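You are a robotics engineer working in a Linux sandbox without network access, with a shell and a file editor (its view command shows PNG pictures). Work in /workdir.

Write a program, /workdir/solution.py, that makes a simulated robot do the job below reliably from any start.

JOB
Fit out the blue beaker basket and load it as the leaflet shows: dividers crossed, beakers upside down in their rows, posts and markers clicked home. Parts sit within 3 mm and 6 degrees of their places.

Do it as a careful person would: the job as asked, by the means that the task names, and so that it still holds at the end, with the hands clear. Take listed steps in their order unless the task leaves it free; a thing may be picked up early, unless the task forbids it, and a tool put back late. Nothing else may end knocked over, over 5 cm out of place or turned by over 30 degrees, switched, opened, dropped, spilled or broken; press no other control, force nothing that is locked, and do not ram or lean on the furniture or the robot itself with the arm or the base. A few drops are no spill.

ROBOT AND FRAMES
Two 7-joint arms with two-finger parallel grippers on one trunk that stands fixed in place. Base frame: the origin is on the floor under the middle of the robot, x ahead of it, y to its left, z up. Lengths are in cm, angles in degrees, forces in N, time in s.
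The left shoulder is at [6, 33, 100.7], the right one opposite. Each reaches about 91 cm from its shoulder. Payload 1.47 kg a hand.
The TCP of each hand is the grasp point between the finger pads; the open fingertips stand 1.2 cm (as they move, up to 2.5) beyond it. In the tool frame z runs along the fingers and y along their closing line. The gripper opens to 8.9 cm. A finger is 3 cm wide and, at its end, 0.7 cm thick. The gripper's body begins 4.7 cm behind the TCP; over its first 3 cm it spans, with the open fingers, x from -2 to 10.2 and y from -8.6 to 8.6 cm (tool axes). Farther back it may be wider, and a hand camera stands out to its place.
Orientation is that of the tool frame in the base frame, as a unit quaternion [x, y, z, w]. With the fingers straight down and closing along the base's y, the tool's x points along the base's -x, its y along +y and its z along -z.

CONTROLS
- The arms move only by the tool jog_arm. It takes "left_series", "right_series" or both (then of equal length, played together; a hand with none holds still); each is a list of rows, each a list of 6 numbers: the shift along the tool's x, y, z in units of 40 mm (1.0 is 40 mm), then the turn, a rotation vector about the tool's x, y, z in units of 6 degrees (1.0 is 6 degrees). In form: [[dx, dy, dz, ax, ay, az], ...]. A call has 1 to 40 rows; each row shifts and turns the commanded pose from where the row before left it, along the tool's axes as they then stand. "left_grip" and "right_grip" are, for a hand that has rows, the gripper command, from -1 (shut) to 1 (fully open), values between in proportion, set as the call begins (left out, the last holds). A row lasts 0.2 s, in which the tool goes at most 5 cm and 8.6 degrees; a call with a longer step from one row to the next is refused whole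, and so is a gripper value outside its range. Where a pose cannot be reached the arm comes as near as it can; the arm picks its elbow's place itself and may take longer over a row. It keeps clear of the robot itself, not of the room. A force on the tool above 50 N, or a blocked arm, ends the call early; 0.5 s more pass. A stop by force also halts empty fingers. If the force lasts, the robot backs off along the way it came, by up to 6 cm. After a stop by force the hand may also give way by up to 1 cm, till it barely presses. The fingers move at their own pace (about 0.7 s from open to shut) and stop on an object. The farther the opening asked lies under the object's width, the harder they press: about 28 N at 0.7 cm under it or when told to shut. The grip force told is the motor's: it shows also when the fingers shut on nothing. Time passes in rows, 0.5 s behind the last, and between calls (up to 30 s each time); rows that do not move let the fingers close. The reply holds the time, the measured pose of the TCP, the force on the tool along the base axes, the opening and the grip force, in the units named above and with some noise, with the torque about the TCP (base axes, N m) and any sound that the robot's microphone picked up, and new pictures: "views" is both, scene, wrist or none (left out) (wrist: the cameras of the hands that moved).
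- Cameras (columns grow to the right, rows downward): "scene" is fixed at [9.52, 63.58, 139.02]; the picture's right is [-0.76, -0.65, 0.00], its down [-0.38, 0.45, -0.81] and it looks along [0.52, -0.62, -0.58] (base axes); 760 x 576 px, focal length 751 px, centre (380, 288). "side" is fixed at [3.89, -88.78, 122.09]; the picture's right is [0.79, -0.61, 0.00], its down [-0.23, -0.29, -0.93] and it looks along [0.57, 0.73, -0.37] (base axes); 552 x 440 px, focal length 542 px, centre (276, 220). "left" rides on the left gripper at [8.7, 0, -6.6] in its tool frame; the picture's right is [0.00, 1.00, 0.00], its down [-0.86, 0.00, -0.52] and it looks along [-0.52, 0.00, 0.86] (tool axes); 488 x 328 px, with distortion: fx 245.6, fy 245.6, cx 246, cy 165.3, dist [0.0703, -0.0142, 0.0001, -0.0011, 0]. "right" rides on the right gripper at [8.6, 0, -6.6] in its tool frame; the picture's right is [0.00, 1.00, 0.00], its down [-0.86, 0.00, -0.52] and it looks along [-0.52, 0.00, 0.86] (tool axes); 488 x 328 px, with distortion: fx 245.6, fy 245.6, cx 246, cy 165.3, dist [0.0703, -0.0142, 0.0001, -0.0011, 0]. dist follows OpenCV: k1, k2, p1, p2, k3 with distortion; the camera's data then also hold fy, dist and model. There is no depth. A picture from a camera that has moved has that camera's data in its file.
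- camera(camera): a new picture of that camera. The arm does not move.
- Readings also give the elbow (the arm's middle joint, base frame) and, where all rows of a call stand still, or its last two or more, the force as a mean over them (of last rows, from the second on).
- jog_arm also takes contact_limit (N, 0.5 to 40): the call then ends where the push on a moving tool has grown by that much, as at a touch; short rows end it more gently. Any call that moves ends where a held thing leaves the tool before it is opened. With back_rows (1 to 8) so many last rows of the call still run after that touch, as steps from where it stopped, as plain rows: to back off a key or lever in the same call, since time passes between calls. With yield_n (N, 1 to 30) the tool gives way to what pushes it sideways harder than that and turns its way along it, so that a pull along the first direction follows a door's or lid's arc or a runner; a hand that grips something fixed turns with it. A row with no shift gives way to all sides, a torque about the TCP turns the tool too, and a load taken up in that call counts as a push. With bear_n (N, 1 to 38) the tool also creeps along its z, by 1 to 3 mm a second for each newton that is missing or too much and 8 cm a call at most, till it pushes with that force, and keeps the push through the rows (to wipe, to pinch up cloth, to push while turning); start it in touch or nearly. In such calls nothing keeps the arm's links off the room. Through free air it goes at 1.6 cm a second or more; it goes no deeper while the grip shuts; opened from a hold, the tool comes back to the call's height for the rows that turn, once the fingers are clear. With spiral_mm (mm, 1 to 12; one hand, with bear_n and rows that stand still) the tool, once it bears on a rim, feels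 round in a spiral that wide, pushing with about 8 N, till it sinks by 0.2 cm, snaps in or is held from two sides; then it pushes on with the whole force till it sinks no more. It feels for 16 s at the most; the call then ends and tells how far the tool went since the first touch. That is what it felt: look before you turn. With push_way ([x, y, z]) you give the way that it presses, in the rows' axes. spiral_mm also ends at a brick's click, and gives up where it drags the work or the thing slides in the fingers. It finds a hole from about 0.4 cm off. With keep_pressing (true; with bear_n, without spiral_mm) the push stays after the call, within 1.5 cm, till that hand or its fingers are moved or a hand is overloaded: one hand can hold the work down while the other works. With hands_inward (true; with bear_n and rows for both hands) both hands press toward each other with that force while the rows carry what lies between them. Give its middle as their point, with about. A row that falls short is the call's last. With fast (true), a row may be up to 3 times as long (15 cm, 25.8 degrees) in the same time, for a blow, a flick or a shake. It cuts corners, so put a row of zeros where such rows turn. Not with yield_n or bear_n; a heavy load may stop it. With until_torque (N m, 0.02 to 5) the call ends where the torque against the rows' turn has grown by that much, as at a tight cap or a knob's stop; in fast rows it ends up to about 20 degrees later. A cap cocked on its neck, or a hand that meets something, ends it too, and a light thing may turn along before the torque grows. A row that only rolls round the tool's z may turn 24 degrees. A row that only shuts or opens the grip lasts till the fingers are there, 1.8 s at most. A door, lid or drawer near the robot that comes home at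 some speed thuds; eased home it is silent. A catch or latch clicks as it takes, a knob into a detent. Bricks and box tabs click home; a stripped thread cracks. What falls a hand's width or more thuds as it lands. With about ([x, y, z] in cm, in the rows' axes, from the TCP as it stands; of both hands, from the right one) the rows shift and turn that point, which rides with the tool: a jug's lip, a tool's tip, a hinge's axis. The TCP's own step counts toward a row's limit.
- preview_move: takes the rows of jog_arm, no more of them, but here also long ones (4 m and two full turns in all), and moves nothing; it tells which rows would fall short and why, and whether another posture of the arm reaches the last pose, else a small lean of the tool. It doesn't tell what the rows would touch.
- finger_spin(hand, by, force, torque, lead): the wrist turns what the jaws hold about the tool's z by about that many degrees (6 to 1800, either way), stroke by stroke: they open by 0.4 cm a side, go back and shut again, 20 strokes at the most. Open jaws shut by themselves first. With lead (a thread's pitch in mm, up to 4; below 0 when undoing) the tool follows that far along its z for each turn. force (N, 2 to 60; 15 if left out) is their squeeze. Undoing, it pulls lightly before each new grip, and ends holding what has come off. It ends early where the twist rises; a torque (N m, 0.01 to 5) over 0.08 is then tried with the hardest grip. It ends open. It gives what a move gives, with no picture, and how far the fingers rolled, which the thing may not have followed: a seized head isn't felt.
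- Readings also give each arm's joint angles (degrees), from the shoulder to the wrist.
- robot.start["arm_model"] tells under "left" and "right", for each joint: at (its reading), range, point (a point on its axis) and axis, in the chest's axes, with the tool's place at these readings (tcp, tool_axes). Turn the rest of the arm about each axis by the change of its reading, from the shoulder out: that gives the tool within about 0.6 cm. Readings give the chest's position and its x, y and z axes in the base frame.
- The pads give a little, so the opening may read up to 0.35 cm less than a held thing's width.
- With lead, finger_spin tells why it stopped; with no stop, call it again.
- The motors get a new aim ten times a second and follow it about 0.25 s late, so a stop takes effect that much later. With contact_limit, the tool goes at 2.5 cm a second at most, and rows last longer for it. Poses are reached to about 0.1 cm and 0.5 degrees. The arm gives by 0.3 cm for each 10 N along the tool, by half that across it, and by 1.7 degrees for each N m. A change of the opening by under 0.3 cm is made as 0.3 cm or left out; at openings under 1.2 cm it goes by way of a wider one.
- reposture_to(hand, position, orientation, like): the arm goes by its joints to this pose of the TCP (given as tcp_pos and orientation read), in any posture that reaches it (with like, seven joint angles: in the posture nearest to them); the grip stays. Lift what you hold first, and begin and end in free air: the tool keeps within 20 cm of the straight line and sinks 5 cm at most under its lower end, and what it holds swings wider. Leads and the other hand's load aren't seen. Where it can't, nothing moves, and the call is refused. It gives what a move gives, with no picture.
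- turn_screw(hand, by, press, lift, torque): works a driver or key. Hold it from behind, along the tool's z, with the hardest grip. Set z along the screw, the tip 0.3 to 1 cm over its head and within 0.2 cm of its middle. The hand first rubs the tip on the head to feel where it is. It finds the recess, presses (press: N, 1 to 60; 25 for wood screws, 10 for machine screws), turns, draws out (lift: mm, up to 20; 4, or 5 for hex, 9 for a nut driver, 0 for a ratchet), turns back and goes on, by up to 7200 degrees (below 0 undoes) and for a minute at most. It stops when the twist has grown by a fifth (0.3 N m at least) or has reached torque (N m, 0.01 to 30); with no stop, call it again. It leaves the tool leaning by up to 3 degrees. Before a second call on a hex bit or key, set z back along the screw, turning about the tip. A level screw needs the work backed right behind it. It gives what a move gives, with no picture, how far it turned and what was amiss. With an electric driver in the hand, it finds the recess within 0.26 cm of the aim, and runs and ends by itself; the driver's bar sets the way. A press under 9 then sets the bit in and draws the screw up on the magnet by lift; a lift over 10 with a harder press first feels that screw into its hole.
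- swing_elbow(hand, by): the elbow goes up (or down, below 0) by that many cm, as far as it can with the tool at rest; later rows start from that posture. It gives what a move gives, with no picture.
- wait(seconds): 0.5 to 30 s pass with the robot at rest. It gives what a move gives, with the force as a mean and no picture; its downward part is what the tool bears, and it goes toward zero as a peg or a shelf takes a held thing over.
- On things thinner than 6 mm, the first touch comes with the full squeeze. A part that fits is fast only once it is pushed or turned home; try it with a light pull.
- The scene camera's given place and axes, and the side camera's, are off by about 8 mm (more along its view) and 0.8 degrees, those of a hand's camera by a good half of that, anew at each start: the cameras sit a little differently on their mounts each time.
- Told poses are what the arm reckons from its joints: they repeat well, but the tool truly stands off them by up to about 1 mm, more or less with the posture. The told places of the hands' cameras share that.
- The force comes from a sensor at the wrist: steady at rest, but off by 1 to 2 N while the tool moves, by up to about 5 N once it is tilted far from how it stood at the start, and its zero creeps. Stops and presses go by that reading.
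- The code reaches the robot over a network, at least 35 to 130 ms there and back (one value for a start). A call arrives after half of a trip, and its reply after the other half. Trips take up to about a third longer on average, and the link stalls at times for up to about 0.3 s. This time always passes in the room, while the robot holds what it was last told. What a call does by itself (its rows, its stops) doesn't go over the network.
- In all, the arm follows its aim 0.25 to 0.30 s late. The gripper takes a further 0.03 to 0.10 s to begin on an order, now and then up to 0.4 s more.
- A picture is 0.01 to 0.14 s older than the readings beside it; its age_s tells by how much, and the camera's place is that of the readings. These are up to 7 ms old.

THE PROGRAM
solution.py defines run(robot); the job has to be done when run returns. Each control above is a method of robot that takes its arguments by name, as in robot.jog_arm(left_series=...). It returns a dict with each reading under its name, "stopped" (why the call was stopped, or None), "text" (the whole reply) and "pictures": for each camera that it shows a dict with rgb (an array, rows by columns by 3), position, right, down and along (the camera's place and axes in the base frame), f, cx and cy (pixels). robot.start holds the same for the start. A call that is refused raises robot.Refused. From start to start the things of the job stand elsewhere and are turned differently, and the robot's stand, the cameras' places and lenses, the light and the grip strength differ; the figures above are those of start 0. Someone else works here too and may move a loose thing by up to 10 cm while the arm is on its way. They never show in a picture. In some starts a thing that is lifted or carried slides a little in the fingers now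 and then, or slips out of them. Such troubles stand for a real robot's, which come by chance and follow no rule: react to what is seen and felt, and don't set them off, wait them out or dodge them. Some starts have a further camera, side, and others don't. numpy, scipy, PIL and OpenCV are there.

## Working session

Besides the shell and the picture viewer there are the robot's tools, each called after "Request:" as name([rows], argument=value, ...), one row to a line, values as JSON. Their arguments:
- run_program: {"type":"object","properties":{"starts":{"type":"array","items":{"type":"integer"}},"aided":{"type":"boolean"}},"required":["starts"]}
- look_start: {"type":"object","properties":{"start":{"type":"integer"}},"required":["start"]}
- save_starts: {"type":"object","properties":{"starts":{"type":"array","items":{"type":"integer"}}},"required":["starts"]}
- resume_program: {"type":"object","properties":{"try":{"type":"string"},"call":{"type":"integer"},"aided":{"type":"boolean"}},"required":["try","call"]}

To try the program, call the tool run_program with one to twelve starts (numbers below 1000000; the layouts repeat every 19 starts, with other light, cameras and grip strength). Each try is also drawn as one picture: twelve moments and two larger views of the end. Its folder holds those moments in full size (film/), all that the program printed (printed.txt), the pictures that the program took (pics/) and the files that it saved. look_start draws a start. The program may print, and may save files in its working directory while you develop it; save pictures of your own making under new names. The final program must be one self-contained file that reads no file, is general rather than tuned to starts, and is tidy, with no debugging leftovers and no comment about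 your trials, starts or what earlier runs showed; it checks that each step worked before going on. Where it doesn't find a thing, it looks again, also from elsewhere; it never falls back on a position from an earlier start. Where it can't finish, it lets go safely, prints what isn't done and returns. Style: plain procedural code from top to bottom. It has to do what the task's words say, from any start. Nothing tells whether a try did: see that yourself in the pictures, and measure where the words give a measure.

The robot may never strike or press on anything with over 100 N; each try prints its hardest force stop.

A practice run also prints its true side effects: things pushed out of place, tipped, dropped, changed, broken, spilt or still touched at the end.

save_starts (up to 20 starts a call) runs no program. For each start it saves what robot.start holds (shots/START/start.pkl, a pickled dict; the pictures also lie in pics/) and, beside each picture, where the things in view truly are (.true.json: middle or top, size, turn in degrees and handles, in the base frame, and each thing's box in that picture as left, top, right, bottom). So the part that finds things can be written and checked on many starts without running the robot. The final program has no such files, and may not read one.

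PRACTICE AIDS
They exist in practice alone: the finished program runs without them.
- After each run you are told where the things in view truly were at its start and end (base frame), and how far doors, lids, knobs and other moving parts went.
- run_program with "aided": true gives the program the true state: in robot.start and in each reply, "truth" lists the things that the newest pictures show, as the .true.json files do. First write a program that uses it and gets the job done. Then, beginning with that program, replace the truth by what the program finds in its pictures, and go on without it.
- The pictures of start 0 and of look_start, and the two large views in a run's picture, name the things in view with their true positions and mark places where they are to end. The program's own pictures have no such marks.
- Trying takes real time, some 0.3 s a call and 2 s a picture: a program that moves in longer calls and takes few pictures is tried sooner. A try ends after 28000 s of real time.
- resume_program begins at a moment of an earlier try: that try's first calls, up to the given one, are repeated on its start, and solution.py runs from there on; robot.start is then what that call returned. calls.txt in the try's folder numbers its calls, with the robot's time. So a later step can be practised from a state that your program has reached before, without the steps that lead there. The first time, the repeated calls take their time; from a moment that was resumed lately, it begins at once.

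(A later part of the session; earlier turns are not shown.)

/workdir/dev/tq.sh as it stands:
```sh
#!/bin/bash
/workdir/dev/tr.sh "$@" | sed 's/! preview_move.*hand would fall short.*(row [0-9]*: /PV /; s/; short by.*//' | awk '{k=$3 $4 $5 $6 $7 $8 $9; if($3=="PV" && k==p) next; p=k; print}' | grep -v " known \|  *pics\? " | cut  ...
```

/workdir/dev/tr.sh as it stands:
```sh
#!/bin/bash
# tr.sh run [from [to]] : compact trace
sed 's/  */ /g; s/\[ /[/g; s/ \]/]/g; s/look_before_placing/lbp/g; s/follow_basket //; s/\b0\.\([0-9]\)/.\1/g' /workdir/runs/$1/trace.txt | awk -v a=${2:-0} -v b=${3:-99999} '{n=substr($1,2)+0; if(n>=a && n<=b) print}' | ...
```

Request:
run_program(starts=[104,105,106,107,108,109,110,111], aided=true)

```text
start 104: the program ran to its end; ended at 1369 s after 789 calls; force stops 0; side effects: none; picture: runs/020_start104/film.png
truly, at the start (base frame, cm): beaker basket middle [51.8, 10.0, 76.2], turned -90.0 degrees; yellow divider middle [48.0, -23.9, 77.3], turned -105.0 degrees; white divider middle [44.1, -22.9, 77.3], turned -105.0 degrees; yellow divider middle [40.3, -21.8, 77.3], turned -105.0 degrees; white divider middle [36.4, -20.8, 77.3], turned -105.0 degrees; red beaker middle [57.6, 39.5, 79.2], turned 90.0 degrees; red beaker middle [48.4, 48.0, 79.2], turned 90.0 degrees; red beaker middle [66.8, 31.0, 79.2], turned 90.0 degrees; white beaker middle [48.4, 31.0, 78.7], turned 90.0 degrees; white beaker middle [66.8, 48.0, 78.7], turned 90.0 degrees; white beaker middle [57.6, 48.0, 78.7], turned 90.0 degrees; steel beaker middle [66.8, 39.5, 78.2], turned 90.0 degrees; steel beaker middle [57.6, 31.0, 78.2], turned 90.0 degrees; steel beaker middle [48.4, 39.5, 78.2], turned 90.0 degrees; stacking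 post middle [37.7, 49.5, 79.1], turned 90.0 degrees; stacking post middle [37.7, 45.3, 79.1], turned 90.0 degrees
truly, at the end (base frame, cm): beaker basket middle [51.5, 10.1, 76.2], turned -90.0 degrees; yellow divider middle [51.8, 6.1, 77.2], turned 0.0 degrees; white divider middle [47.8, 10.1, 77.2], turned -90.0 degrees; yellow divider middle [51.7, 14.1, 77.2], turned 0.0 degrees; white divider middle [55.8, 10.1, 77.2], turned -90.0 degrees; red beaker middle [59.8, 2.0, 79.3], turned 51.0 degrees; red beaker middle [59.8, 10.2, 79.3], turned 50.0 degrees; red beaker middle [59.8, 18.2, 79.3], turned 80.0 degrees; white beaker middle [51.8, 2.1, 78.8], turned 60.0 degrees; white beaker middle [51.8, 18.2, 78.8], turned 60.0 degrees; white beaker middle [51.7, 10.2, 78.8], turned 50.0 degrees; steel beaker middle [43.7, 18.1, 78.3], turned 172.0 degrees; steel beaker middle [43.9, 2.0, 78.3], turned 50.0 degrees; steel beaker middle [43.8, 10.2, 78.3], turned 54.0 degrees; stacking post middle [65.0, -3.0, 80.5], turned 61.0 degrees; stacking post middle [38.6, 23.1, 80.5], turned 51.0 degrees
The basket is fitted out and loaded.
err mm 11111111111101--1
cpu 153 real 1552 pics 124

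start 105: the program ran to its end; ended at 2135 s after 1161 calls; force stops 0; side effects: none; picture: runs/020_start105/film.png
truly, at the start (base frame, cm): beaker basket middle [61.8, 10.0, 76.2], turned -90.0 degrees; yellow divider middle [57.3, -19.5, 77.3], turned -82.0 degrees; white divider middle [53.3, -20.0, 77.3], turned -82.0 degrees; yellow divider middle [49.3, -20.6, 77.3], turned -82.0 degrees; white divider middle [45.4, -21.2, 77.3], turned -82.0 degrees; red beaker middle [67.6, 39.5, 79.2], turned 90.0 degrees; red beaker middle [58.4, 48.0, 79.2], turned 90.0 degrees; red beaker middle [76.8, 31.0, 79.2], turned 90.0 degrees; white beaker middle [58.4, 31.0, 78.7], turned 90.0 degrees; white beaker middle [76.8, 48.0, 78.7], turned 90.0 degrees; white beaker middle [67.6, 48.0, 78.7], turned 90.0 degrees; steel beaker middle [76.8, 39.5, 78.2], turned 90.0 degrees; steel beaker middle [67.6, 31.0, 78.2], turned 90.0 degrees; steel beaker middle [58.4, 39.5, 78.2], turned 90.0 degrees; stacking post middle [48.4, 50.1, 79.1], turned 89.0 degrees; stacking post middle [48.3, 45.9, 79.1], turned 89.0 degrees
truly, at the end (base frame, cm): beaker basket middle [62.0, 10.2, 76.2], turned -90.0 degrees; yellow divider middle [62.4, 6.2, 77.2], turned 0.0 degrees; white divider middle [66.4, 10.2, 77.2], turned -90.0 degrees; yellow divider middle [52.6, -6.7, 74.1], turned 4.0 degrees; white divider middle [58.3, 10.2, 77.2], turned -90.0 degrees; red beaker middle [70.4, 2.1, 79.3], turned 60.0 degrees; red beaker middle [70.3, 10.2, 79.3], turned 50.0 degrees; red beaker middle [70.3, 18.2, 79.3], turned 81.0 degrees; white beaker middle [62.3, 2.1, 78.8], turned 62.0 degrees; white beaker middle [62.3, 18.2, 78.8], turned 59.0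 degrees; white beaker middle [62.2, 10.2, 78.8], turned 64.0 degrees; steel beaker middle [54.3, 18.2, 78.3], turned 70.0 degrees; steel beaker middle [54.2, 2.1, 78.3], turned 61.0 degrees; steel beaker middle [54.3, 10.2, 78.3], turned 60.0 degrees; stacking post middle [75.5, -3.0, 80.5], turned 76.0 degrees; stacking post middle [49.2, -3.0, 80.5], turned 31.0 degrees
Not done: yellow divider
err mm 110-1111211010-0-
cpu 258 real 2257 pics 209

start 106: the program ran to its end; ended at 1586 s after 826 calls; force stops 0; side effects: none; picture: runs/020_start106/film.png
truly, at the start (base frame, cm): beaker basket middle [66.8, 0.0, 76.2], turned -90.0 degrees; yellow divider middle [63.4, -37.9, 77.3], turned -98.0 degrees; white divider middle [59.4, -37.3, 77.3], turned -98.0 degrees; yellow divider middle [55.5, -36.7, 77.3], turned -98.0 degrees; white divider middle [51.5, -36.2, 77.3], turned -98.0 degrees; red beaker middle [73.1, 28.5, 79.2], turned 90.0 degrees; red beaker middle [64.0, 37.1, 79.2], turned 90.0 degrees; red beaker middle [82.3, 20.0, 79.2], turned 90.0 degrees; white beaker middle [63.9, 20.1, 78.7], turned 90.0 degrees; white beaker middle [82.4, 37.0, 78.7], turned 90.0 degrees; white beaker middle [73.2, 37.0, 78.7], turned 90.0 degrees; steel beaker middle [82.3, 28.5, 78.2], turned 90.0 degrees; steel beaker middle [73.1, 20.0, 78.2], turned 90.0 degrees; steel beaker middle [63.9, 28.6, 78.2], turned 90.0 degrees; stacking post middle [52.7, 39.5, 79.1], turned 90.0 degrees; stacking post middle [52.7, 35.3, 79.1], turned 90.0 degrees
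truly, at the end (base frame, cm): beaker basket middle [67.0, 0.2, 76.2], turned -90.0 degrees; yellow divider middle [67.3, -3.8, 77.2], turned 0.0 degrees; white divider middle [71.3, 0.2, 77.2], turned 90.0 degrees; yellow divider middle [67.3, 4.2, 77.2], turned 0.0 degrees; white divider middle [63.3, 0.1, 77.2], turned -90.0 degrees; red beaker middle [75.4, -7.8, 79.3], turned 60.0 degrees; red beaker middle [75.4, 0.2, 79.3], turned 60.0 degrees; red beaker middle [75.2, 8.3, 79.3], turned 104.0 degrees; white beaker middle [67.3, -7.8, 78.8], turned 69.0 degrees; white beaker middle [67.2, 8.2, 78.8], turned 86.0 degrees; white beaker middle [67.3, 0.1, 78.8], turned 60.0 degrees; steel beaker middle [59.2, 8.2, 78.3], turned 71.0 degrees; steel beaker middle [59.4, -7.9, 78.3], turned 60.0 degrees; steel beaker middle [59.2, 0.2, 78.3], turned 60.0 degrees; stacking post middle [54.1, 13.2, 80.5], turned 57.0 degrees; stacking post middle [54.3, -13.1, 80.5], turned 40.0 degrees
The basket is fitted out and loaded.
err mm 0100102112111--22
cpu 183 real 1724 pics 130

start 107: the program ran to its end; ended at 1584 s after 869 calls; force stops 0; side effects: none; picture: runs/020_start107/film.png
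truly, at the start (base frame, cm): beaker basket middle [61.8, -5.0, 76.2], turned -90.0 degrees; yellow divider middle [58.4, -36.8, 77.3], turned -74.0 degrees; white divider middle [54.5, -37.9, 77.3], turned -74.0 degrees; yellow divider middle [50.7, -39.1, 77.3], turned -74.0 degrees; white divider middle [46.8, -40.2, 77.3], turned -74.0 degrees; red beaker middle [67.6, 24.5, 79.2], turned 90.0 degrees; red beaker middle [58.4, 33.0, 79.2], turned 90.0 degrees; red beaker middle [76.8, 16.0, 79.2], turned 90.0 degrees; white beaker middle [58.4, 16.0, 78.7], turned 90.0 degrees; white beaker middle [76.8, 33.0, 78.7], turned 90.0 degrees; white beaker middle [67.6, 33.0, 78.7], turned 90.0 degrees; steel beaker middle [76.8, 24.5, 78.2], turned 90.0 degrees; steel beaker middle [67.6, 16.0, 78.2], turned 90.0 degrees; steel beaker middle [58.4, 24.5, 78.2], turned 90.0 degrees; stacking post middle [47.7, 34.4, 79.1], turned 94.0 degrees; stacking post middle [48.0, 30.2, 79.1], turned 94.0 degrees
truly, at the end (base frame, cm): beaker basket middle [62.1, -4.7, 76.2], turned -90.0 degrees; yellow divider middle [62.4, -8.8, 77.2], turned 0.0 degrees; white divider middle [66.5, -4.8, 77.2], turned 90.0 degrees; yellow divider middle [62.5, -0.7, 77.2], turned 0.0 degrees; white divider middle [58.4, -4.7, 77.2], turned -90.0 degrees; red beaker middle [70.3, -12.8, 79.3], turned 7.0 degrees; red beaker middle [70.5, 3.2, 79.3], turned 103.0 degrees; red beaker middle [70.5, -4.8, 79.3], turned 77.0 degrees; white beaker middle [62.3, -12.8, 78.8], turned 70.0 degrees; white beaker middle [62.4, 3.3, 78.8], turned 59.0 degrees; white beaker middle [62.4, -4.8, 78.8], turned 59.0 degrees; steel beaker middle [54.5, 3.3, 78.3], turned 109.0 degrees; steel beaker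 middle [54.4, -12.7, 78.3], turned 62.0 degrees; steel beaker middle [54.4, -4.7, 78.3], turned 60.0 degrees; stacking post middle [49.3, 8.5, 80.5], turned 63.0 degrees; stacking post middle [49.2, -17.8, 80.5], turned 43.0 degrees
The basket is fitted out and loaded.
err mm 1110212211101--11
cpu 175 real 1724 pics 135

start 108: the program ran to its end; ended at 1769 s after 984 calls; force stops 0; side effects: none; picture: runs/020_start108/film.png
truly, at the start (base frame, cm): beaker basket middle [51.8, 10.0, 76.2], turned -90.0 degrees; yellow divider middle [50.1, -24.7, 77.3], turned -96.0 degrees; white divider middle [46.1, -24.3, 77.3], turned -96.0 degrees; yellow divider middle [42.2, -23.9, 77.3], turned -96.0 degrees; white divider middle [38.2, -23.6, 77.3], turned -96.0 degrees; red beaker middle [57.6, 39.5, 79.2], turned 90.0 degrees; red beaker middle [48.4, 48.0, 79.2], turned 90.0 degrees; red beaker middle [66.8, 31.0, 79.2], turned 90.0 degrees; white beaker middle [48.4, 31.0, 78.7], turned 90.0 degrees; white beaker middle [66.8, 48.0, 78.7], turned 90.0 degrees; white beaker middle [57.6, 48.0, 78.7], turned 90.0 degrees; steel beaker middle [66.8, 39.5, 78.2], turned 90.0 degrees; steel beaker middle [57.6, 31.0, 78.2], turned 90.0 degrees; steel beaker middle [48.4, 39.5, 78.2], turned 90.0 degrees; stacking post middle [35.3, 50.3, 79.1], turned 99.0 degrees; stacking post middle [36.0, 46.1, 79.1], turned 99.0 degrees
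truly, at the end (base frame, cm): beaker basket middle [51.6, 9.9, 76.2], turned -90.0 degrees; yellow divider middle [52.0, 5.9, 77.2], turned 0.0 degrees; white divider middle [47.9, 9.8, 77.2], turned -90.0 degrees; yellow divider middle [52.0, 13.9, 77.2], turned 0.0 degrees; white divider middle [56.0, 9.8, 77.2], turned -90.0 degrees; red beaker middle [60.0, 1.8, 79.3], turned -171.0 degrees; red beaker middle [60.0, 9.9, 79.3], turned 85.0 degrees; red beaker middle [60.1, 17.9, 79.3], turned 78.0 degrees; white beaker middle [51.9, 1.8, 78.8], turned 59.0 degrees; white beaker middle [51.9, 18.0, 78.8], turned 56.0 degrees; white beaker middle [51.9, 10.0, 78.8], turned 51.0 degrees; steel beaker middle [43.8, 17.9, 78.3], turned 60.0 degrees; steel beaker middle [44.0, 1.9, 78.3], turned 53.0 degrees; steel beaker middle [43.9, 10.0, 78.3], turned 48.0 degrees; stacking post middle [38.8, 23.0, 80.5], turned 57.0 degrees; stacking post middle [38.8, -3.3, 80.5], turned 30.0 degrees
The basket is fitted out and loaded.
err mm 1100101111111--01
cpu 185 real 1950 pics 155

start 109: the program ran to its end; ended at 2654 s after 1205 calls; force stops 0; side effects: pump leaflet was pushed out of place; corner post is still touched; beaker tray is still touched; picture: runs/020_start109/film.png
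truly, at the start (base frame, cm): beaker basket middle [56.8, 0.0, 76.2], turned -90.0 degrees; yellow divider middle [52.0, -35.1, 77.3], turned -79.0 degrees; white divider middle [48.1, -35.8, 77.3], turned -79.0 degrees; yellow divider middle [44.2, -36.6, 77.3], turned -79.0 degrees; white divider middle [40.2, -37.3, 77.3], turned -79.0 degrees; red beaker middle [61.8, 29.2, 79.2], turned 89.0 degrees; red beaker middle [52.7, 37.9, 79.2], turned 89.0 degrees; red beaker middle [70.8, 20.5, 79.2], turned 89.0 degrees; white beaker middle [52.4, 20.9, 78.7], turned 89.0 degrees; white beaker middle [71.1, 37.5, 78.7], turned 89.0 degrees; white beaker middle [61.9, 37.7, 78.7], turned 89.0 degrees; steel beaker middle [71.0, 29.0, 78.2], turned 89.0 degrees; steel beaker middle [61.6, 20.7, 78.2], turned 89.0 degrees; steel beaker middle [52.6, 29.4, 78.2], turned 89.0 degrees; stacking post middle [42.7, 39.5, 79.1], turned 90.0 degrees; stacking post middle [42.7, 35.3, 79.1], turned 90.0 degrees
truly, at the end (base frame, cm): beaker basket middle [62.9, -50.9, 76.2], turned -83.0 degrees; yellow divider middle [62.8, -46.9, 77.2], turned 7.0 degrees; white divider middle [67.3, -50.3, 77.2], turned -83.0 degrees; yellow divider middle [63.8, -54.8, 77.2], turned 7.0 degrees; white divider middle [39.1, -64.7, 76.0], turned -141.0 degrees; red beaker middle [71.6, -49.6, 79.3], turned 67.0 degrees; red beaker middle [70.4, -41.6, 79.3], turned 67.0 degrees; red beaker middle [72.8, -57.6, 79.3], turned 78.0 degrees; white beaker middle [64.8, -58.6, 78.8], turned 77.0 degrees; white beaker middle [62.4, -42.8, 78.8], turned 67.0 degrees; white beaker middle [63.6, -50.6, 78.8], turned 57.0 degrees; steel beaker middle [54.4, -43.9, 78.3], turned 68.0 degrees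; steel beaker middle [56.7, -59.9, 78.3], turned 63.0 degrees; steel beaker middle [55.6, -51.9, 78.3], turned 68.0 degrees; stacking post middle [42.9, 39.7, 79.1], turned 90.0 degrees; stacking post middle [47.2, 3.1, 75.2], turned -58.0 degrees
nd, rows[:40], **options)
  File "solution.py", line 351, in jog
    return note(job, job["robot"].jog_arm(**{hand + "_series": rows}, **options))
                     ~~~~~~~~~~~~~~~~~~~~^^^^^^^^^^^^^^^^^^^^^^^^^^^^^^^^^^^^^^^
  File "solution.py", line 2084, in call
    if _time.time() - _S['w'] > _LIMIT: raise TimeoutError
                                        ^^^^^^^^^^^^^^^^^^
TimeoutError

cpu 597 real 2903 pics 246

start 110: the program ran to its end; ended at 2863 s after 1397 calls; force stops 0; side effects: post board tipped; corner post on the floor; corner post on the floor; picture: runs/020_start110/film.png
truly, at the start (base frame, cm): beaker basket middle [51.8, 5.0, 76.2], turned -90.0 degrees; yellow divider middle [48.6, -30.5, 77.3], turned -105.0 degrees; white divider middle [44.7, -29.5, 77.3], turned -105.0 degrees; yellow divider middle [40.8, -28.5, 77.3], turned -105.0 degrees; white divider middle [37.0, -27.4, 77.3], turned -105.0 degrees; red beaker middle [57.9, 34.3, 79.2], turned 88.0 degrees; red beaker middle [48.9, 43.0, 79.2], turned 88.0 degrees; red beaker middle [66.9, 25.5, 79.2], turned 88.0 degrees; white beaker middle [48.5, 26.0, 78.7], turned 88.0 degrees; white beaker middle [67.3, 42.5, 78.7], turned 88.0 degrees; white beaker middle [58.1, 42.8, 78.7], turned 88.0 degrees; steel beaker middle [67.1, 34.0, 78.2], turned 88.0 degrees; steel beaker middle [57.7, 25.8, 78.2], turned 88.0 degrees; steel beaker middle [48.7, 34.5, 78.2], turned 88.0 degrees; stacking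 post middle [37.4, 44.7, 79.1], turned 89.0 degrees; stacking post middle [37.4, 40.5, 79.1], turned 89.0 degrees
truly, at the end (base frame, cm): beaker basket middle [51.7, 5.0, 76.2], turned -89.0 degrees; yellow divider middle [52.1, 0.9, 77.2], turned 1.0 degrees; white divider middle [48.1, 4.9, 77.2], turned -89.0 degrees; yellow divider middle [52.0, 8.9, 77.2], turned 1.0 degrees; white divider middle [56.0, 5.0, 77.2], turned -89.0 degrees; red beaker middle [60.2, -2.9, 79.3], turned 48.0 degrees; red beaker middle [60.1, 5.2, 79.3], turned 49.0 degrees; red beaker middle [60.0, 13.1, 79.3], turned 79.0 degrees; white beaker middle [52.1, -3.0, 78.8], turned 59.0 degrees; white beaker middle [51.9, 13.0, 78.8], turned 64.0 degrees; white beaker middle [52.0, 5.0, 78.8], turned 49.0 degrees; steel beaker middle [43.9, 12.9, 78.3], turned 67.0 degrees; steel beaker middle [44.1, -3.2, 78.3], turned 49.0 degrees; steel beaker middle [43.9, 4.8, 78.3], turned 55.0 degrees; stacking post middle [48.1, 75.2, 1.0], turned -23.0 degrees; stacking post middle [39.0, -19.3, 77.4], turned -10.0 degrees
nd, rows[:40], **options)
  File "solution.py", line 351, in jog
    return note(job, job["robot"].jog_arm(**{hand + "_series": rows}, **options))
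                     ~~~~~~~~~~~~~~~~~~~~^^^^^^^^^^^^^^^^^^^^^^^^^^^^^^^^^^^^^^^
  File "solution.py", line 2084, in call
    if _time.time() - _S['w'] > _LIMIT: raise TimeoutError
                                        ^^^^^^^^^^^^^^^^^^
TimeoutError

cpu 510 real 2901 pics 306

start 111: the program ran to its end; ended at 2787 s after 1218 calls; force stops 0; side effects: none; picture: runs/020_start111/film.png
truly, at the start (base frame, cm): beaker basket middle [51.8, -10.0, 76.2], turned -90.0 degrees; yellow divider middle [48.6, -47.1, 77.3], turned -107.0 degrees; white divider middle [44.8, -46.0, 77.3], turned -107.0 degrees; yellow divider middle [41.0, -44.8, 77.3], turned -107.0 degrees; white divider middle [37.2, -43.6, 77.3], turned -107.0 degrees; red beaker middle [57.6, 19.5, 79.2], turned 90.0 degrees; red beaker middle [48.4, 28.0, 79.2], turned 90.0 degrees; red beaker middle [66.8, 11.0, 79.2], turned 90.0 degrees; white beaker middle [48.4, 11.0, 78.7], turned 90.0 degrees; white beaker middle [66.8, 28.0, 78.7], turned 90.0 degrees; white beaker middle [57.6, 28.0, 78.7], turned 90.0 degrees; steel beaker middle [66.8, 19.5, 78.2], turned 90.0 degrees; steel beaker middle [57.6, 11.0, 78.2], turned 90.0 degrees; steel beaker middle [48.4, 19.5, 78.2], turned 90.0 degrees; stacking post middle [37.7, 29.5, 79.1], turned 90.0 degrees; stacking post middle [37.7, 25.3, 79.1], turned 90.0 degrees
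truly, at the end (base frame, cm): beaker basket middle [58.1, 6.1, 76.2], turned -88.0 degrees; yellow divider middle [47.5, -46.7, 76.4], turned -98.0 degrees; white divider middle [62.5, 6.2, 77.2], turned -88.0 degrees; yellow divider middle [58.6, 2.1, 77.2], turned 2.0 degrees; white divider middle [54.5, 6.0, 77.2], turned -88.0 degrees; red beaker middle [66.6, -1.7, 79.3], turned 69.0 degrees; red beaker middle [48.4, 39.4, 79.2], turned 96.0 degrees; red beaker middle [66.2, 14.3, 79.3], turned 88.0 degrees; white beaker middle [58.8, -2.0, 78.8], turned 79.0 degrees; white beaker middle [66.9, 41.3, 78.7], turned 96.0 degrees; white beaker middle [57.7, 40.4, 78.7], turned 96.0 degrees; steel beaker middle [67.7, 32.8, 78.2], turned 95.0 degrees; steel beaker middle [59.4, 23.5, 78.2], turned 96.0 degrees; steel beaker middle [49.4, 31.0, 78.2], turned 96.0 degrees; stacking post middle [35.8, 36.4, 79.1], turned 100.0 degrees; stacking post middle [36.5, 32.3, 79.1], turned 100.0 degrees
nd, rows[:40], **options)
  File "solution.py", line 351, in jog
    return note(job, job["robot"].jog_arm(**{hand + "_series": rows}, **options))
                     ~~~~~~~~~~~~~~~~~~~~^^^^^^^^^^^^^^^^^^^^^^^^^^^^^^^^^^^^^^^
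  File "solution.py", line 2084, in call
    if _time.time() - _S['w'] > _LIMIT: raise TimeoutError
                                        ^^^^^^^^^^^^^^^^^^
TimeoutError

cpu 699 real 2900 pics 285
```

```bash
cd /workdir && for s in 105 109 110 111; do echo == $s; grep -E "STAGED|SAY|TAKE|thud" runs/020_start$s/trace.txt | sed 's/  */ /g' | cut -c1-150 | awk '/STAGED DROP/{f=1} f' | grep -v "TAKE.*beaker.*cost [01]\." | head -42; done
```

```text
== 105
[775 1435s] STAGED DROP post [68.5 26.7 84.2]
[775 1435s] SAY post: lost
[808 1508s] TAKE post left tilt 5->5 yaw 120->120 w 1.9 cost 0.3(0.0) from [65.8 28.4 79. ] to [75.6 23.2 76. ]
[845 1567s] ! jog_arm {'heard': 'thud'}
[846 1567s] SAY white beaker: lost
[895 1665s] SEAT True off [-0.01 0.02 0.14] F [ 0.7 0.6 -0.1] ['snap', 'thud']
[898 1668s] TAKE post left tilt 0->0 yaw -120->-170 w 1.9 cost 0.5(0.0) from [48.5 41.1 79.1] to [49.2 -3. 76. ]
[906 1678s] SAY post: not where it was seen
[934 1734s] TAKE post left tilt 0->0 yaw 110->50 w 1.9 cost 0.5(0.0) from [48.3 45.8 79. ] to [49.2 -2.9 76. ]
[949 1757s] STAGED WEAK 1.570336726074251 1.87 9.7
[963 1780s] TAKE post left tilt 0->0 yaw 100->80 w 1.9 cost 1.2(0.0) from [48.2 41.7 79.1] to [49.3 23.4 76. ]
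[992 1821s] TAKE orange marker left tilt 10->10 yaw -171->180 w 2.0 cost 2.1(0.5) from [48.6 30.9 75.7] to [48.3 3.1 77. ]
[1018 1863s] TAKE green marker left tilt 10->10 yaw 170->180 w 2.0 cost 1.7(0.5) from [43.9 10.1 75.1] to [48.4 17.2 77. ]
[1032 1884s] STAGED DROP green marker [47.2 15.3 81.2]
[1032 1884s] SAY green marker: lost
[1091 2004s] TAKE green marker right tilt 31->60 yaw -90->0 w 2.0 cost 5.7(0.5) from [46.2 11.4 75.1] to [48.5 17.1 77. ]
[1109 2045s] STAGED WEAK 1.6822600192142192 2.01 10.1
[1161 2135s] SAY Not done: yellow divider
== 109
[57 119s] STAGED DROP white divider [ 40.2 -37.4 81.2]
[57 119s] SAY white divider: the held thing left the tool
[93 180s] TAKE white divider right tilt 0->0 yaw -79->-90 w 0.3 cost 1.2(0.0) from [ 48.1 -35.8 77.3] to [61.1 0. 74.5]
[120 233s] TAKE white divider right tilt 0->0 yaw -79->-90 w 0.3 cost 1.3(0.0) from [ 40.1 -36.8 77.3] to [53.1 0. 74.5]
[136 252s] SAY white divider: lost
[180 344s] SAY white divider: out of reach
[218 440s] SAY white divider: out of reach
[254 528s] SAY white divider: out of reach
[290 616s] TAKE yellow divider right tilt 0->0 yaw -79->0 w 0.3 cost 1.5(0.9) from [ 44.1 -36.6 77.3] to [57.2 -3.8 74.5]
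[313 657s] TAKE yellow divider right tilt 5->4 yaw -79->0 w 0.3 cost 1.7(0.0) from [ 52.1 -35.1 77.2] to [57.1 4.2 74.5]
[523 958s] TAKE post right tilt 30->30 yaw -10->-70 w 1.9 cost 3.8(1.2) from [42.8 26.5 79. ] to [ 70.7 -12.9 76. ]
[555 1009s] TAKE post left tilt 0->0 yaw -60->-69 w 1.9 cost 0.4(0.0) from [42.7 31.1 79.1] to [70.3 13.5 76. ]
[580 1048s] TAKE post left tilt 0->0 yaw -60->-110 w 1.9 cost 0.5(0.0) from [42.6 35.3 79.1] to [ 44.4 -13.1 76. ]
[595 1067s] STAGED DROP post [43.2 29.3 86.1]
[595 1067s] SAY post: lost
[638 1161s] TAKE post left tilt 7->7 yaw 89->89 w 1.9 cost 2.9(1.4) from [47.4 33.2 75.1] to relay
[661 1215s] SAY post: the other hand missed it
[762 1496s] TAKE post right tilt 39->50 yaw -88->-88 w 1.9 cost 5.9(1.0) from [47.4 33.6 74.9] to [ 50.2 -10.6 76. ]
[779 1536s] SAY post: basket not found
[904 1852s] TAKE post left tilt 6->6 yaw -87->-87 w 1.9 cost 3.0(1.4) from [47. 33.6 75. ] to relay
[914 1879s] SAY post: lost
[1042 2205s] TAKE post left tilt 15->14 yaw 93->30 w 1.9 cost 3.6(1.0) from [47.4 33.6 75. ] to [51.1 5.3 74.9]
[1060 2249s] SAY post: laid down
[1189 2611s] TAKE post left tilt 4->0 yaw 31->30 w 1.9 cost 1.3(0.8) from [46.9 3.4 75. ] to [51.1 5.3 74.9]
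== 110
[343 526s] STAGED DROP post [37.3 44.6 90. ]
[343 526s] SAY post: lost
[383 614s] TAKE post left tilt 4->4 yaw -150->-150 w 1.9 cost 3.4(0.4) from [40.3 46.3 76.2] to relay
[392 638s] ! jog_arm {'heard': 'thud'}
[393 639s] ! jog_arm {'heard': 'thud'}
[396 646s] SAY post: lost
[397 647s] ! jog_arm {'heard': 'thud'}
[502 887s] SAY post: not found
[561 1014s] SAY post: not found
[658 1211s] SEAT True off [-0.04 -0. 0.1 ] F [ 0.3 -0.7 0.8] ['thud', 'thud']
[678 1241s] SEAT True off [-0.1 -0.02 0.09] F [ 0.4 -0.4 0.6] ['thud', 'thud']
[697 1263s] SEAT True off [ 0.06 -0.04 0.07] F [ 0.5 -0.4 0.5] ['thud', 'thud']
[700 1266s] SAY post: not found
[805 1506s] SAY post: out of reach
[918 1766s] SAY post: out of reach
[989 1913s] SEAT True off [-0.03 -0.03 0.05] F [ 0.7 -0.4 0.4] ['thud', 'thud']
[992 1916s] SAY post: out of reach
[1055 2054s] SAY post: out of reach
[1151 2279s] SAY post: out of reach
[1292 2610s] SAY post: out of reach
== 111
[60 124s] STAGED DROP white divider [ 43.1 -33.2 84.5]
[60 124s] SAY white divider: lost
[90 178s] TAKE white divider right tilt 0->0 yaw -107->-90 w 0.3 cost 1.1(0.0) from [ 44.9 -46.2 77.5] to [ 56.1 -10. 74.5]
[117 233s] TAKE white divider left tilt 44->44 yaw 76->76 w 0.3 cost 5.5(1.5) from [ 40.8 -37.2 77.3] to relay
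[159 299s] TAKE yellow divider right tilt 0->0 yaw -107->0 w 0.3 cost 0.7(0.0) from [ 41. -44.7 77.5] to [ 52.1 -13.8 74.5]
[186 345s] TAKE yellow divider right tilt 0->0 yaw -107->0 w 0.3 cost 0.8(0.0) from [ 48.7 -47.3 77.4] to [52. -5.9 74.5]
[206 366s] SAY yellow divider: basket not found
[399 886s] SAY yellow divider: out of reach
[529 1204s] SAY yellow divider: out of reach
[678 1580s] SAY yellow divider: out of reach
[886 2040s] SAY red beaker: not found
[984 2266s] SAY red beaker: not found
[1035 2365s] SAY red beaker: not found
[1083 2478s] SAY red beaker: not found
[1155 2652s] SAY white beaker: not found
```

```bash
cd /workdir && dev/tq.sh 020_start111 186 400 | head -70; echo; dev/tq.sh 020_start105 130 330 | head -70
```

```text
[186 345s] done put None
[186 345s] WORK yellow divider 1
[186 345s] TAKE yellow divider right tilt 0->0 yaw -107->0 w .3 cost .8(.0) from [48.7 -47.3 77.4] to [52. -5.9 74.5]
[195 353s] fit take yellow divider q .88 [0. .06 0. 0. 0. -.34] T [.12 -.05 .06] tilt 0/0
[197 358s] grip r .29 24.9
[204 366s] fit basket q .06 [.18 -.08 0. 0. 0. -.18] T [-6.22 -16.11 .04] tilt 0/0
[204 366s] rim .01
[206 366s] fit basket q .07 [.2 .17 0. 0. 0. .24] T [-6.2 -15.85 .04] tilt 0/0
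[206 366s] rim .03
[206 366s] fit find_basket_again basket q .15 [-.11 .04 0. 0. 0. .13] T [1.75 -1.91 .04] tilt 0/0
[206 366s] fit find_basket_again basket q .14 [0. -.17 0. 0. 0. -.06] T [1.11 -1.62 .04] tilt 0/0
[206 366s] fit find_basket_again basket q .14 [.01 .02 0. 0. 0. .55] T [.11 -2.72 .04] tilt 0/0
[206 366s] fit find_basket_again basket q .14 [-.07 -.11 0. 0. 0. .19] T [1.54 -3.32 .04] tilt 0/0
[206 366s] fit find_basket_again basket q .13 [.03 .01 0. 0. 0. .44] T [-.37 -4.73 .04] tilt 0/0
[206 366s] fit find_basket_again basket q .13 [-.01 .1 0. 0. 0. .1] T [1.1 -2.34 .04] tilt 0/0
[206 366s] fit basket q .22 [-.04 .15 0. 0. 0. .56] T [1.71 -1.76 .04] tilt 0/0
[206 366s] rim .19
[206 366s] TROUBLE put basket not found
[206 366s] SAY yellow divider: basket not found
[211 377s] glide lead r 3 STOP err [-.1 -.02 3.8] F [-6.4 1.8 4.2] w .75
[213 380s] FORGET recover yellow divider [48.5 -47.2 80.2]
[233 414s] fit basket q .21 [-.1 .06 0. 0. 0. .47] T [1.65 -1.85 .04] tilt 0/0
[233 414s] rim .17
[233 414s] fit find_basket_again basket q .58 [-.17 -.06 0. 0. 0. .2] T [.07 -.05 .04] tilt 0/0
[233 414s] fit find_basket_again basket q .42 [.03 -.08 0. 0. 0. .19] T [.02 1.93 .04] tilt 0/0
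[233 414s] fit find_basket_again basket q .32 [.12 -.01 0. 0. 0. .29] T [1.36 -0. .04] tilt 0/0
[233 414s] fit find_basket_again basket q .42 [-.18 -.12 0. 0. 0. .26] T [-1.94 -.11 .04] tilt 0/0
[233 414s] fit find_basket_again basket q .33 [.28 -.08 0. 0. 0. 2.22] T [-.48 -.06 .04] tilt 0/0
[233 414s] fit find_basket_again basket q .40 [-.13 -.08 0. 0. 0. .25] T [.11 -2.07 .04] tilt 0/0
[233 414s] fit basket q .68 [0. .02 0. 0. 0. -.01] T [.07 -.04 .04] tilt 0/0
[245 443s] FORGET check_known red beaker [48.4 28. 79.2]
[245 443s] FORGET check_known red beaker [66.9 11. 79.2]
[245 443s] FORGET check_known red beaker [57.8 19.6 79.2]
[245 443s] FORGET check_known white beaker [57.7 28.1 78.7]
[245 443s] FORGET check_known white beaker [48.5 11. 78.8]
[245 443s] FORGET check_known white beaker [66.8 27.9 78.7]
[245 443s] FORGET check_known steel beaker [57.7 11. 78.3]
[245 443s] FORGET check_known steel beaker [66.9 19.5 78.2]
[245 443s] FORGET check_known steel beaker [48.5 19.5 78.3]
[245 443s] FORGET check_known post [37.8 16.9 79.2]
[245 443s] upright red beaker 3 [68.5 24. 74.4]
[245 443s] upright white beaker 3
[245 443s] upright steel beaker 3 [59.4 23.3 74.5]
[245 443s] upright post 1
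[245 443s] upright yellow divider 1
[245 443s] .21 [57.7 28.9 79.7] [-.18 -.51 .84] T [-.83 -3.03 .49] tilt 180/147
[245 443s] .17 [58.3 31.2 78.5] [.2 .94 -.27] T [-.18 -.73 -.73] tilt 180/74
[245 443s] .17 [58.4 31.3 78.4] [.2 .94 -.27] T [-.14 -.58 -.81] tilt 180/74
[256 476s] .62 [58.5 31.9 79.3] [-0. -0. 1.] T [.03 -.01 .08] tilt 180/180
[256 476s] .62 [58.5 31.9 79.3] [-0. -0. 1.] T [.03 -.01 .09] tilt 180/180
[256 476s] .62 [58.5 31.9 79.3] [-0. -0. 1.] T [.03 -.01 .08] tilt 180/180
[256 476s] settled [58.53 31.89 79.28] [-0. -0. 1.] T [.03 -.01 .08] tilt 180/180
[256 476s] .11 [56.6 24.6 83.5] [-.39 -.92 .06] T [-1.88 -7.26 4.33] tilt 180/94
[256 476s] .10 [57.2 26.5 83.] [-.37 -.9 .22] T [-1.3 -5.42 3.75] tilt 180/103
[256 476s] .09 [56.7 24.8 83.9] [-.41 -.89 -.2] T [-1.77 -7.07 4.71] tilt 180/79
[256 476s] .30 [50.3 22.4 78.9] [-.02 -.09 1.] T [.01 -.14 .22] tilt 180/175
[256 476s] .29 [50.3 22.4 79.] [-.02 -.11 .99] T [.01 -.15 .26] tilt 180/174
[256 476s] .29 [50.3 22.4 78.9] [-.02 -.12 .99] T [.02 -.11 .24] tilt 180/173
[272 524s] .40 [50.2 22.5 78.7] [-0. -0. 1.] T [-.06 -.03 .05] tilt 180/180
[272 524s] .40 [50.2 22.5 78.7] [-0. -0. 1.] T [-.06 -.03 .05] tilt 180/180
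[272 524s] .40 [50.2 22.5 78.7] [-0. -0. 1.] T [-.06 -.03 .05] tilt 180/180
[272 524s] settled [50.24 22.47 78.75] [-0. -0. 1.] T [-.06 -.03 .05] tilt 180/180
[272 524s] .21 [38.9 16.9 77.6] [-0. -.18 .98] T [-11.39 -5.63 -1.08] tilt 180/169
[272 524s] .21 [38.9 17. 77.5] [-.01 -.15 .99] T [-11.42 -5.46 -1.17] tilt 180/171
[272 524s] .20 [38.9 16.6 78.2] [-.01 -.15 .99] T [-11.44 -5.87 -.51] tilt 180/171
[288 564s] .08 [38.7 18. 77.4] [-.09 .29 .95] T [-11.57 -4.51 -1.28] tilt 180/162
[288 564s] .08 [38.8 17.2 77.5] [-.06 -.02 1.] T [-11.49 -5.3 -1.22] tilt 180/177
[288 564s] .06 [38.9 16.6 77.9] [.19 0. -.98] T [-11.4 -5.85 -.79] tilt 180/11
[288 564s] .26 [48.8 16.7 83.8] [.3 .63 -.72] T [-10.59 -6.78 5.57] tilt 180/44
[288 564s] .26 [48.8 16.7 83.8] [.3 .63 -.72] T [-10.6 -6.8 5.58] tilt 180/44

[132 243s] fit measure_in_hand white divider q .65 [-.05 -.03 .03 -.36 -.04 -.03] T [.02 .01 .04] tilt 0/1
[133 245s] glide lead r 4 err [0. -.03 .03] F [-.2 0. -.2] w .27
[134 246s] glide lead r 4 err [-.01 -0. .05] F [.6 -.4 -.1] w .27
[135 248s] glide lead r 4 err [-.05 .03 .18] F [.3 1.8 .3] w .27
[136 249s] glide lead r 4 err [-.04 -.03 .08] F [-.4 -.4 -.6] w .31
[137 252s] glide lead r 7 err [-.07 -.03 .05] F [-.1 -.2 .2] w .27
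[138 254s] glide lead r 5 STOP err [-.04 -.02 .6] F [-.1 -.2 .4] w .27
[138 254s] SEAT True off [-.07 -.12 .1] F [-.1 -.2 .4] []
[140 257s] done put None
[140 257s] WORK yellow divider 1
[140 257s] TAKE yellow divider right tilt 0->0 yaw -82->0 w .3 cost .6(.0) from [57.3 -19.5 77.4] to [62.2 6.2 74.5]
[150 274s] fit take yellow divider q .91 [-.14 .1 0. 0. 0. -.04] T [.02 .08 .07] tilt 0/0
[152 280s] grip r .27 25.7
[159 288s] fit basket q .85 [-.06 -.18 0. 0. 0. .22] T [-.05 -.08 -.04] tilt 0/0
[162 289s] fit measure_in_hand yellow divider q .90 [.03 -.01 -.34 -.03 -.42 .03] T [-.07 -.08 .04] tilt 0/0
[163 292s] glide lead r 7 STOP err [.09 .12 3.1] F [.2 -.5 0.] w .27
[163 292s] SEAT False off [.13 .12 3.91] F [.2 -.5 0.] []
[166 294s] fit basket q .84 [.15 .09 0. 0. 0. -.11] T [-0. .01 -.04] tilt 0/0
[169 295s] fit measure_in_hand yellow divider q .88 [0. 0. .03 -.06 .25 .01] T [-.02 -.01 .13] tilt 1/1
[170 300s] glide lead r 7 err [-.03 -.06 -.18] F [0. .2 -.4] w .27
[171 302s] glide lead r 5 STOP err [.01 -.06 .63] F [-.9 -.2 1.6] w .27
[171 302s] SEAT True off [-0. -.07 .13] F [-.9 -.2 1.6] []
[173 304s] done put None
[173 304s] WORK yellow divider 1
[173 304s] TAKE yellow divider right tilt 10->9 yaw -82->0 w .3 cost 1.2(.0) from [49.3 -20.6 77.4] to [62.4 14.1 74.5]
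[182 312s] fit take yellow divider q .83 [-.15 .04 0. 0. 0. -.01] T [-0. -.01 .05] tilt 0/0
[184 317s] grip r .31 25.1
[189 322s] ! jog_arm {'stopped': 'the held thing left the tool'}
[189 322s] glide follow r STOP err [-12.41 -33.18 .01] F [.3 0. .2] w .0
[189 322s] travel carry right ng left the tool; the commanded pose is now the measured one [62.17 14.1 85.]
[189 322s] TROUBLE put lost
[189 322s] SAY yellow divider: lost
[191 325s] FORGET recover yellow divider [49.8 -19.3 86.4]
[209 358s] fit basket q .72 [-.01 -.06 0. 0. 0. -.01] T [-.01 -.06 -.04] tilt 0/0
[209 358s] fit basket q .72 [-0. -0. 0. 0. 0. -0.] T [-.01 -.06 -.04] tilt 0/0
[223 385s] upright yellow divider 1
[223 385s] .87 [46. -20.7 76.6] [-.98 -.19 -.04] T [0. .02 .09] tilt 90/92
[223 385s] .87 [46. -20.7 76.6] [-.98 -.19 -.04] T [0. .02 .09] tilt 90/92
[223 385s] .87 [46. -20.7 76.6] [-.98 -.19 -.04] T [0. .02 .09] tilt 90/92
[239 426s] .92 [46. -20.7 76.6] [.98 .19 0.] T [.03 .01 .07] tilt 90/90
[239 426s] .92 [46. -20.7 76.6] [.98 .19 0.] T [.03 .01 .07] tilt 90/90
[239 426s] .92 [46. -20.7 76.6] [.98 .19 0.] T [.03 .01 .07] tilt 90/90
[239 426s] openings -3.61 [.98 .19 0.]
[239 426s] openings 16.32 [-.98 -.19 -0.]
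[239 426s] settled [46.03 -20.69 76.57] [-.98 -.19 -0.] T [.03 .01 .07] tilt 90/90
[239 426s] WORK yellow divider 2
[239 426s] TAKE yellow divider left tilt 0->0 yaw 101->101 w 5.4 cost 2.0(.8) from [46. -20.7 76.6] to relay
[247 449s] fit take yellow divider q .90 [-.07 .03 .04 .16 .33 -.09] T [-.04 .04 .11] tilt 90/90
[249 454s] grip l 5.37 27.2
[250 456s] PASS False (np.float64(.6), array([3.49, -.67, 2.7]), array([-.46, 0. , 3.67]))
[258 469s] fit measure_in_hand yellow divider q .90 [.05 0. -.15 .02 .43 -.13] T [-.17 -.02 -.05] tilt 48/49
[260 474s] grip r .27 24.8
[264 480s] glide follow l err [-.35 .04 -.19] F [-.7 .6 0.] w 6.66
[264 480s] done hand_over None
[265 480s] PV joint 1 at its end (1 is at the shoulder)
[267 480s] travel carry right no clear way within reach [61.81 14.04 84.99]
[267 480s] TROUBLE put no clear way within reach
[267 480s] SAY yellow divider: no clear way within reach
[272 489s] glide lead r 3 STOP err [-.04 -.01 5.72] F [.7 -.1 -.6] w .27
[274 491s] ! jog_arm {'right hand out of reach, approached as far as the arm can': "row 2 (row 2: the arm would meet the robot's body
[274 491s] glide let_go r STOP err [3.63 2.28 .75] F [9.3 5.2 16.6] w 1.84
[274 491s] FORGET recover yellow divider [46. -20.7 79.4]
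[276 493s] glide follow r err [-.38 -.37 -.82] F [.5 .2 -.6] w 2.21
[290 520s] fit basket q .73 [.02 .02 0. 0. 0. .01] T [.01 -.04 -.04] tilt 0/0
[290 520s] fit basket q .73 [0. -0. 0. 0. 0. 0.] T [.01 -.04 -.04] tilt 0/0
[304 548s] upright yellow divider 1
[304 548s] .83 [52.2 -7.4 74.6] [.02 .99 -.17] T [-.03 0. .13] tilt 98/100
[304 548s] .83 [52.2 -7.4 74.6] [.02 .99 -.17] T [-.03 0. .13] tilt 98/100
[304 548s] .83 [52.2 -7.4 74.6] [.02 .98 -.17] T [-.03 0. .13] tilt 98/100
[320 594s] .84 [52.3 -7.4 74.6] [-.02 -.98 .17] T [.08 -.03 .09] tilt 98/80
```

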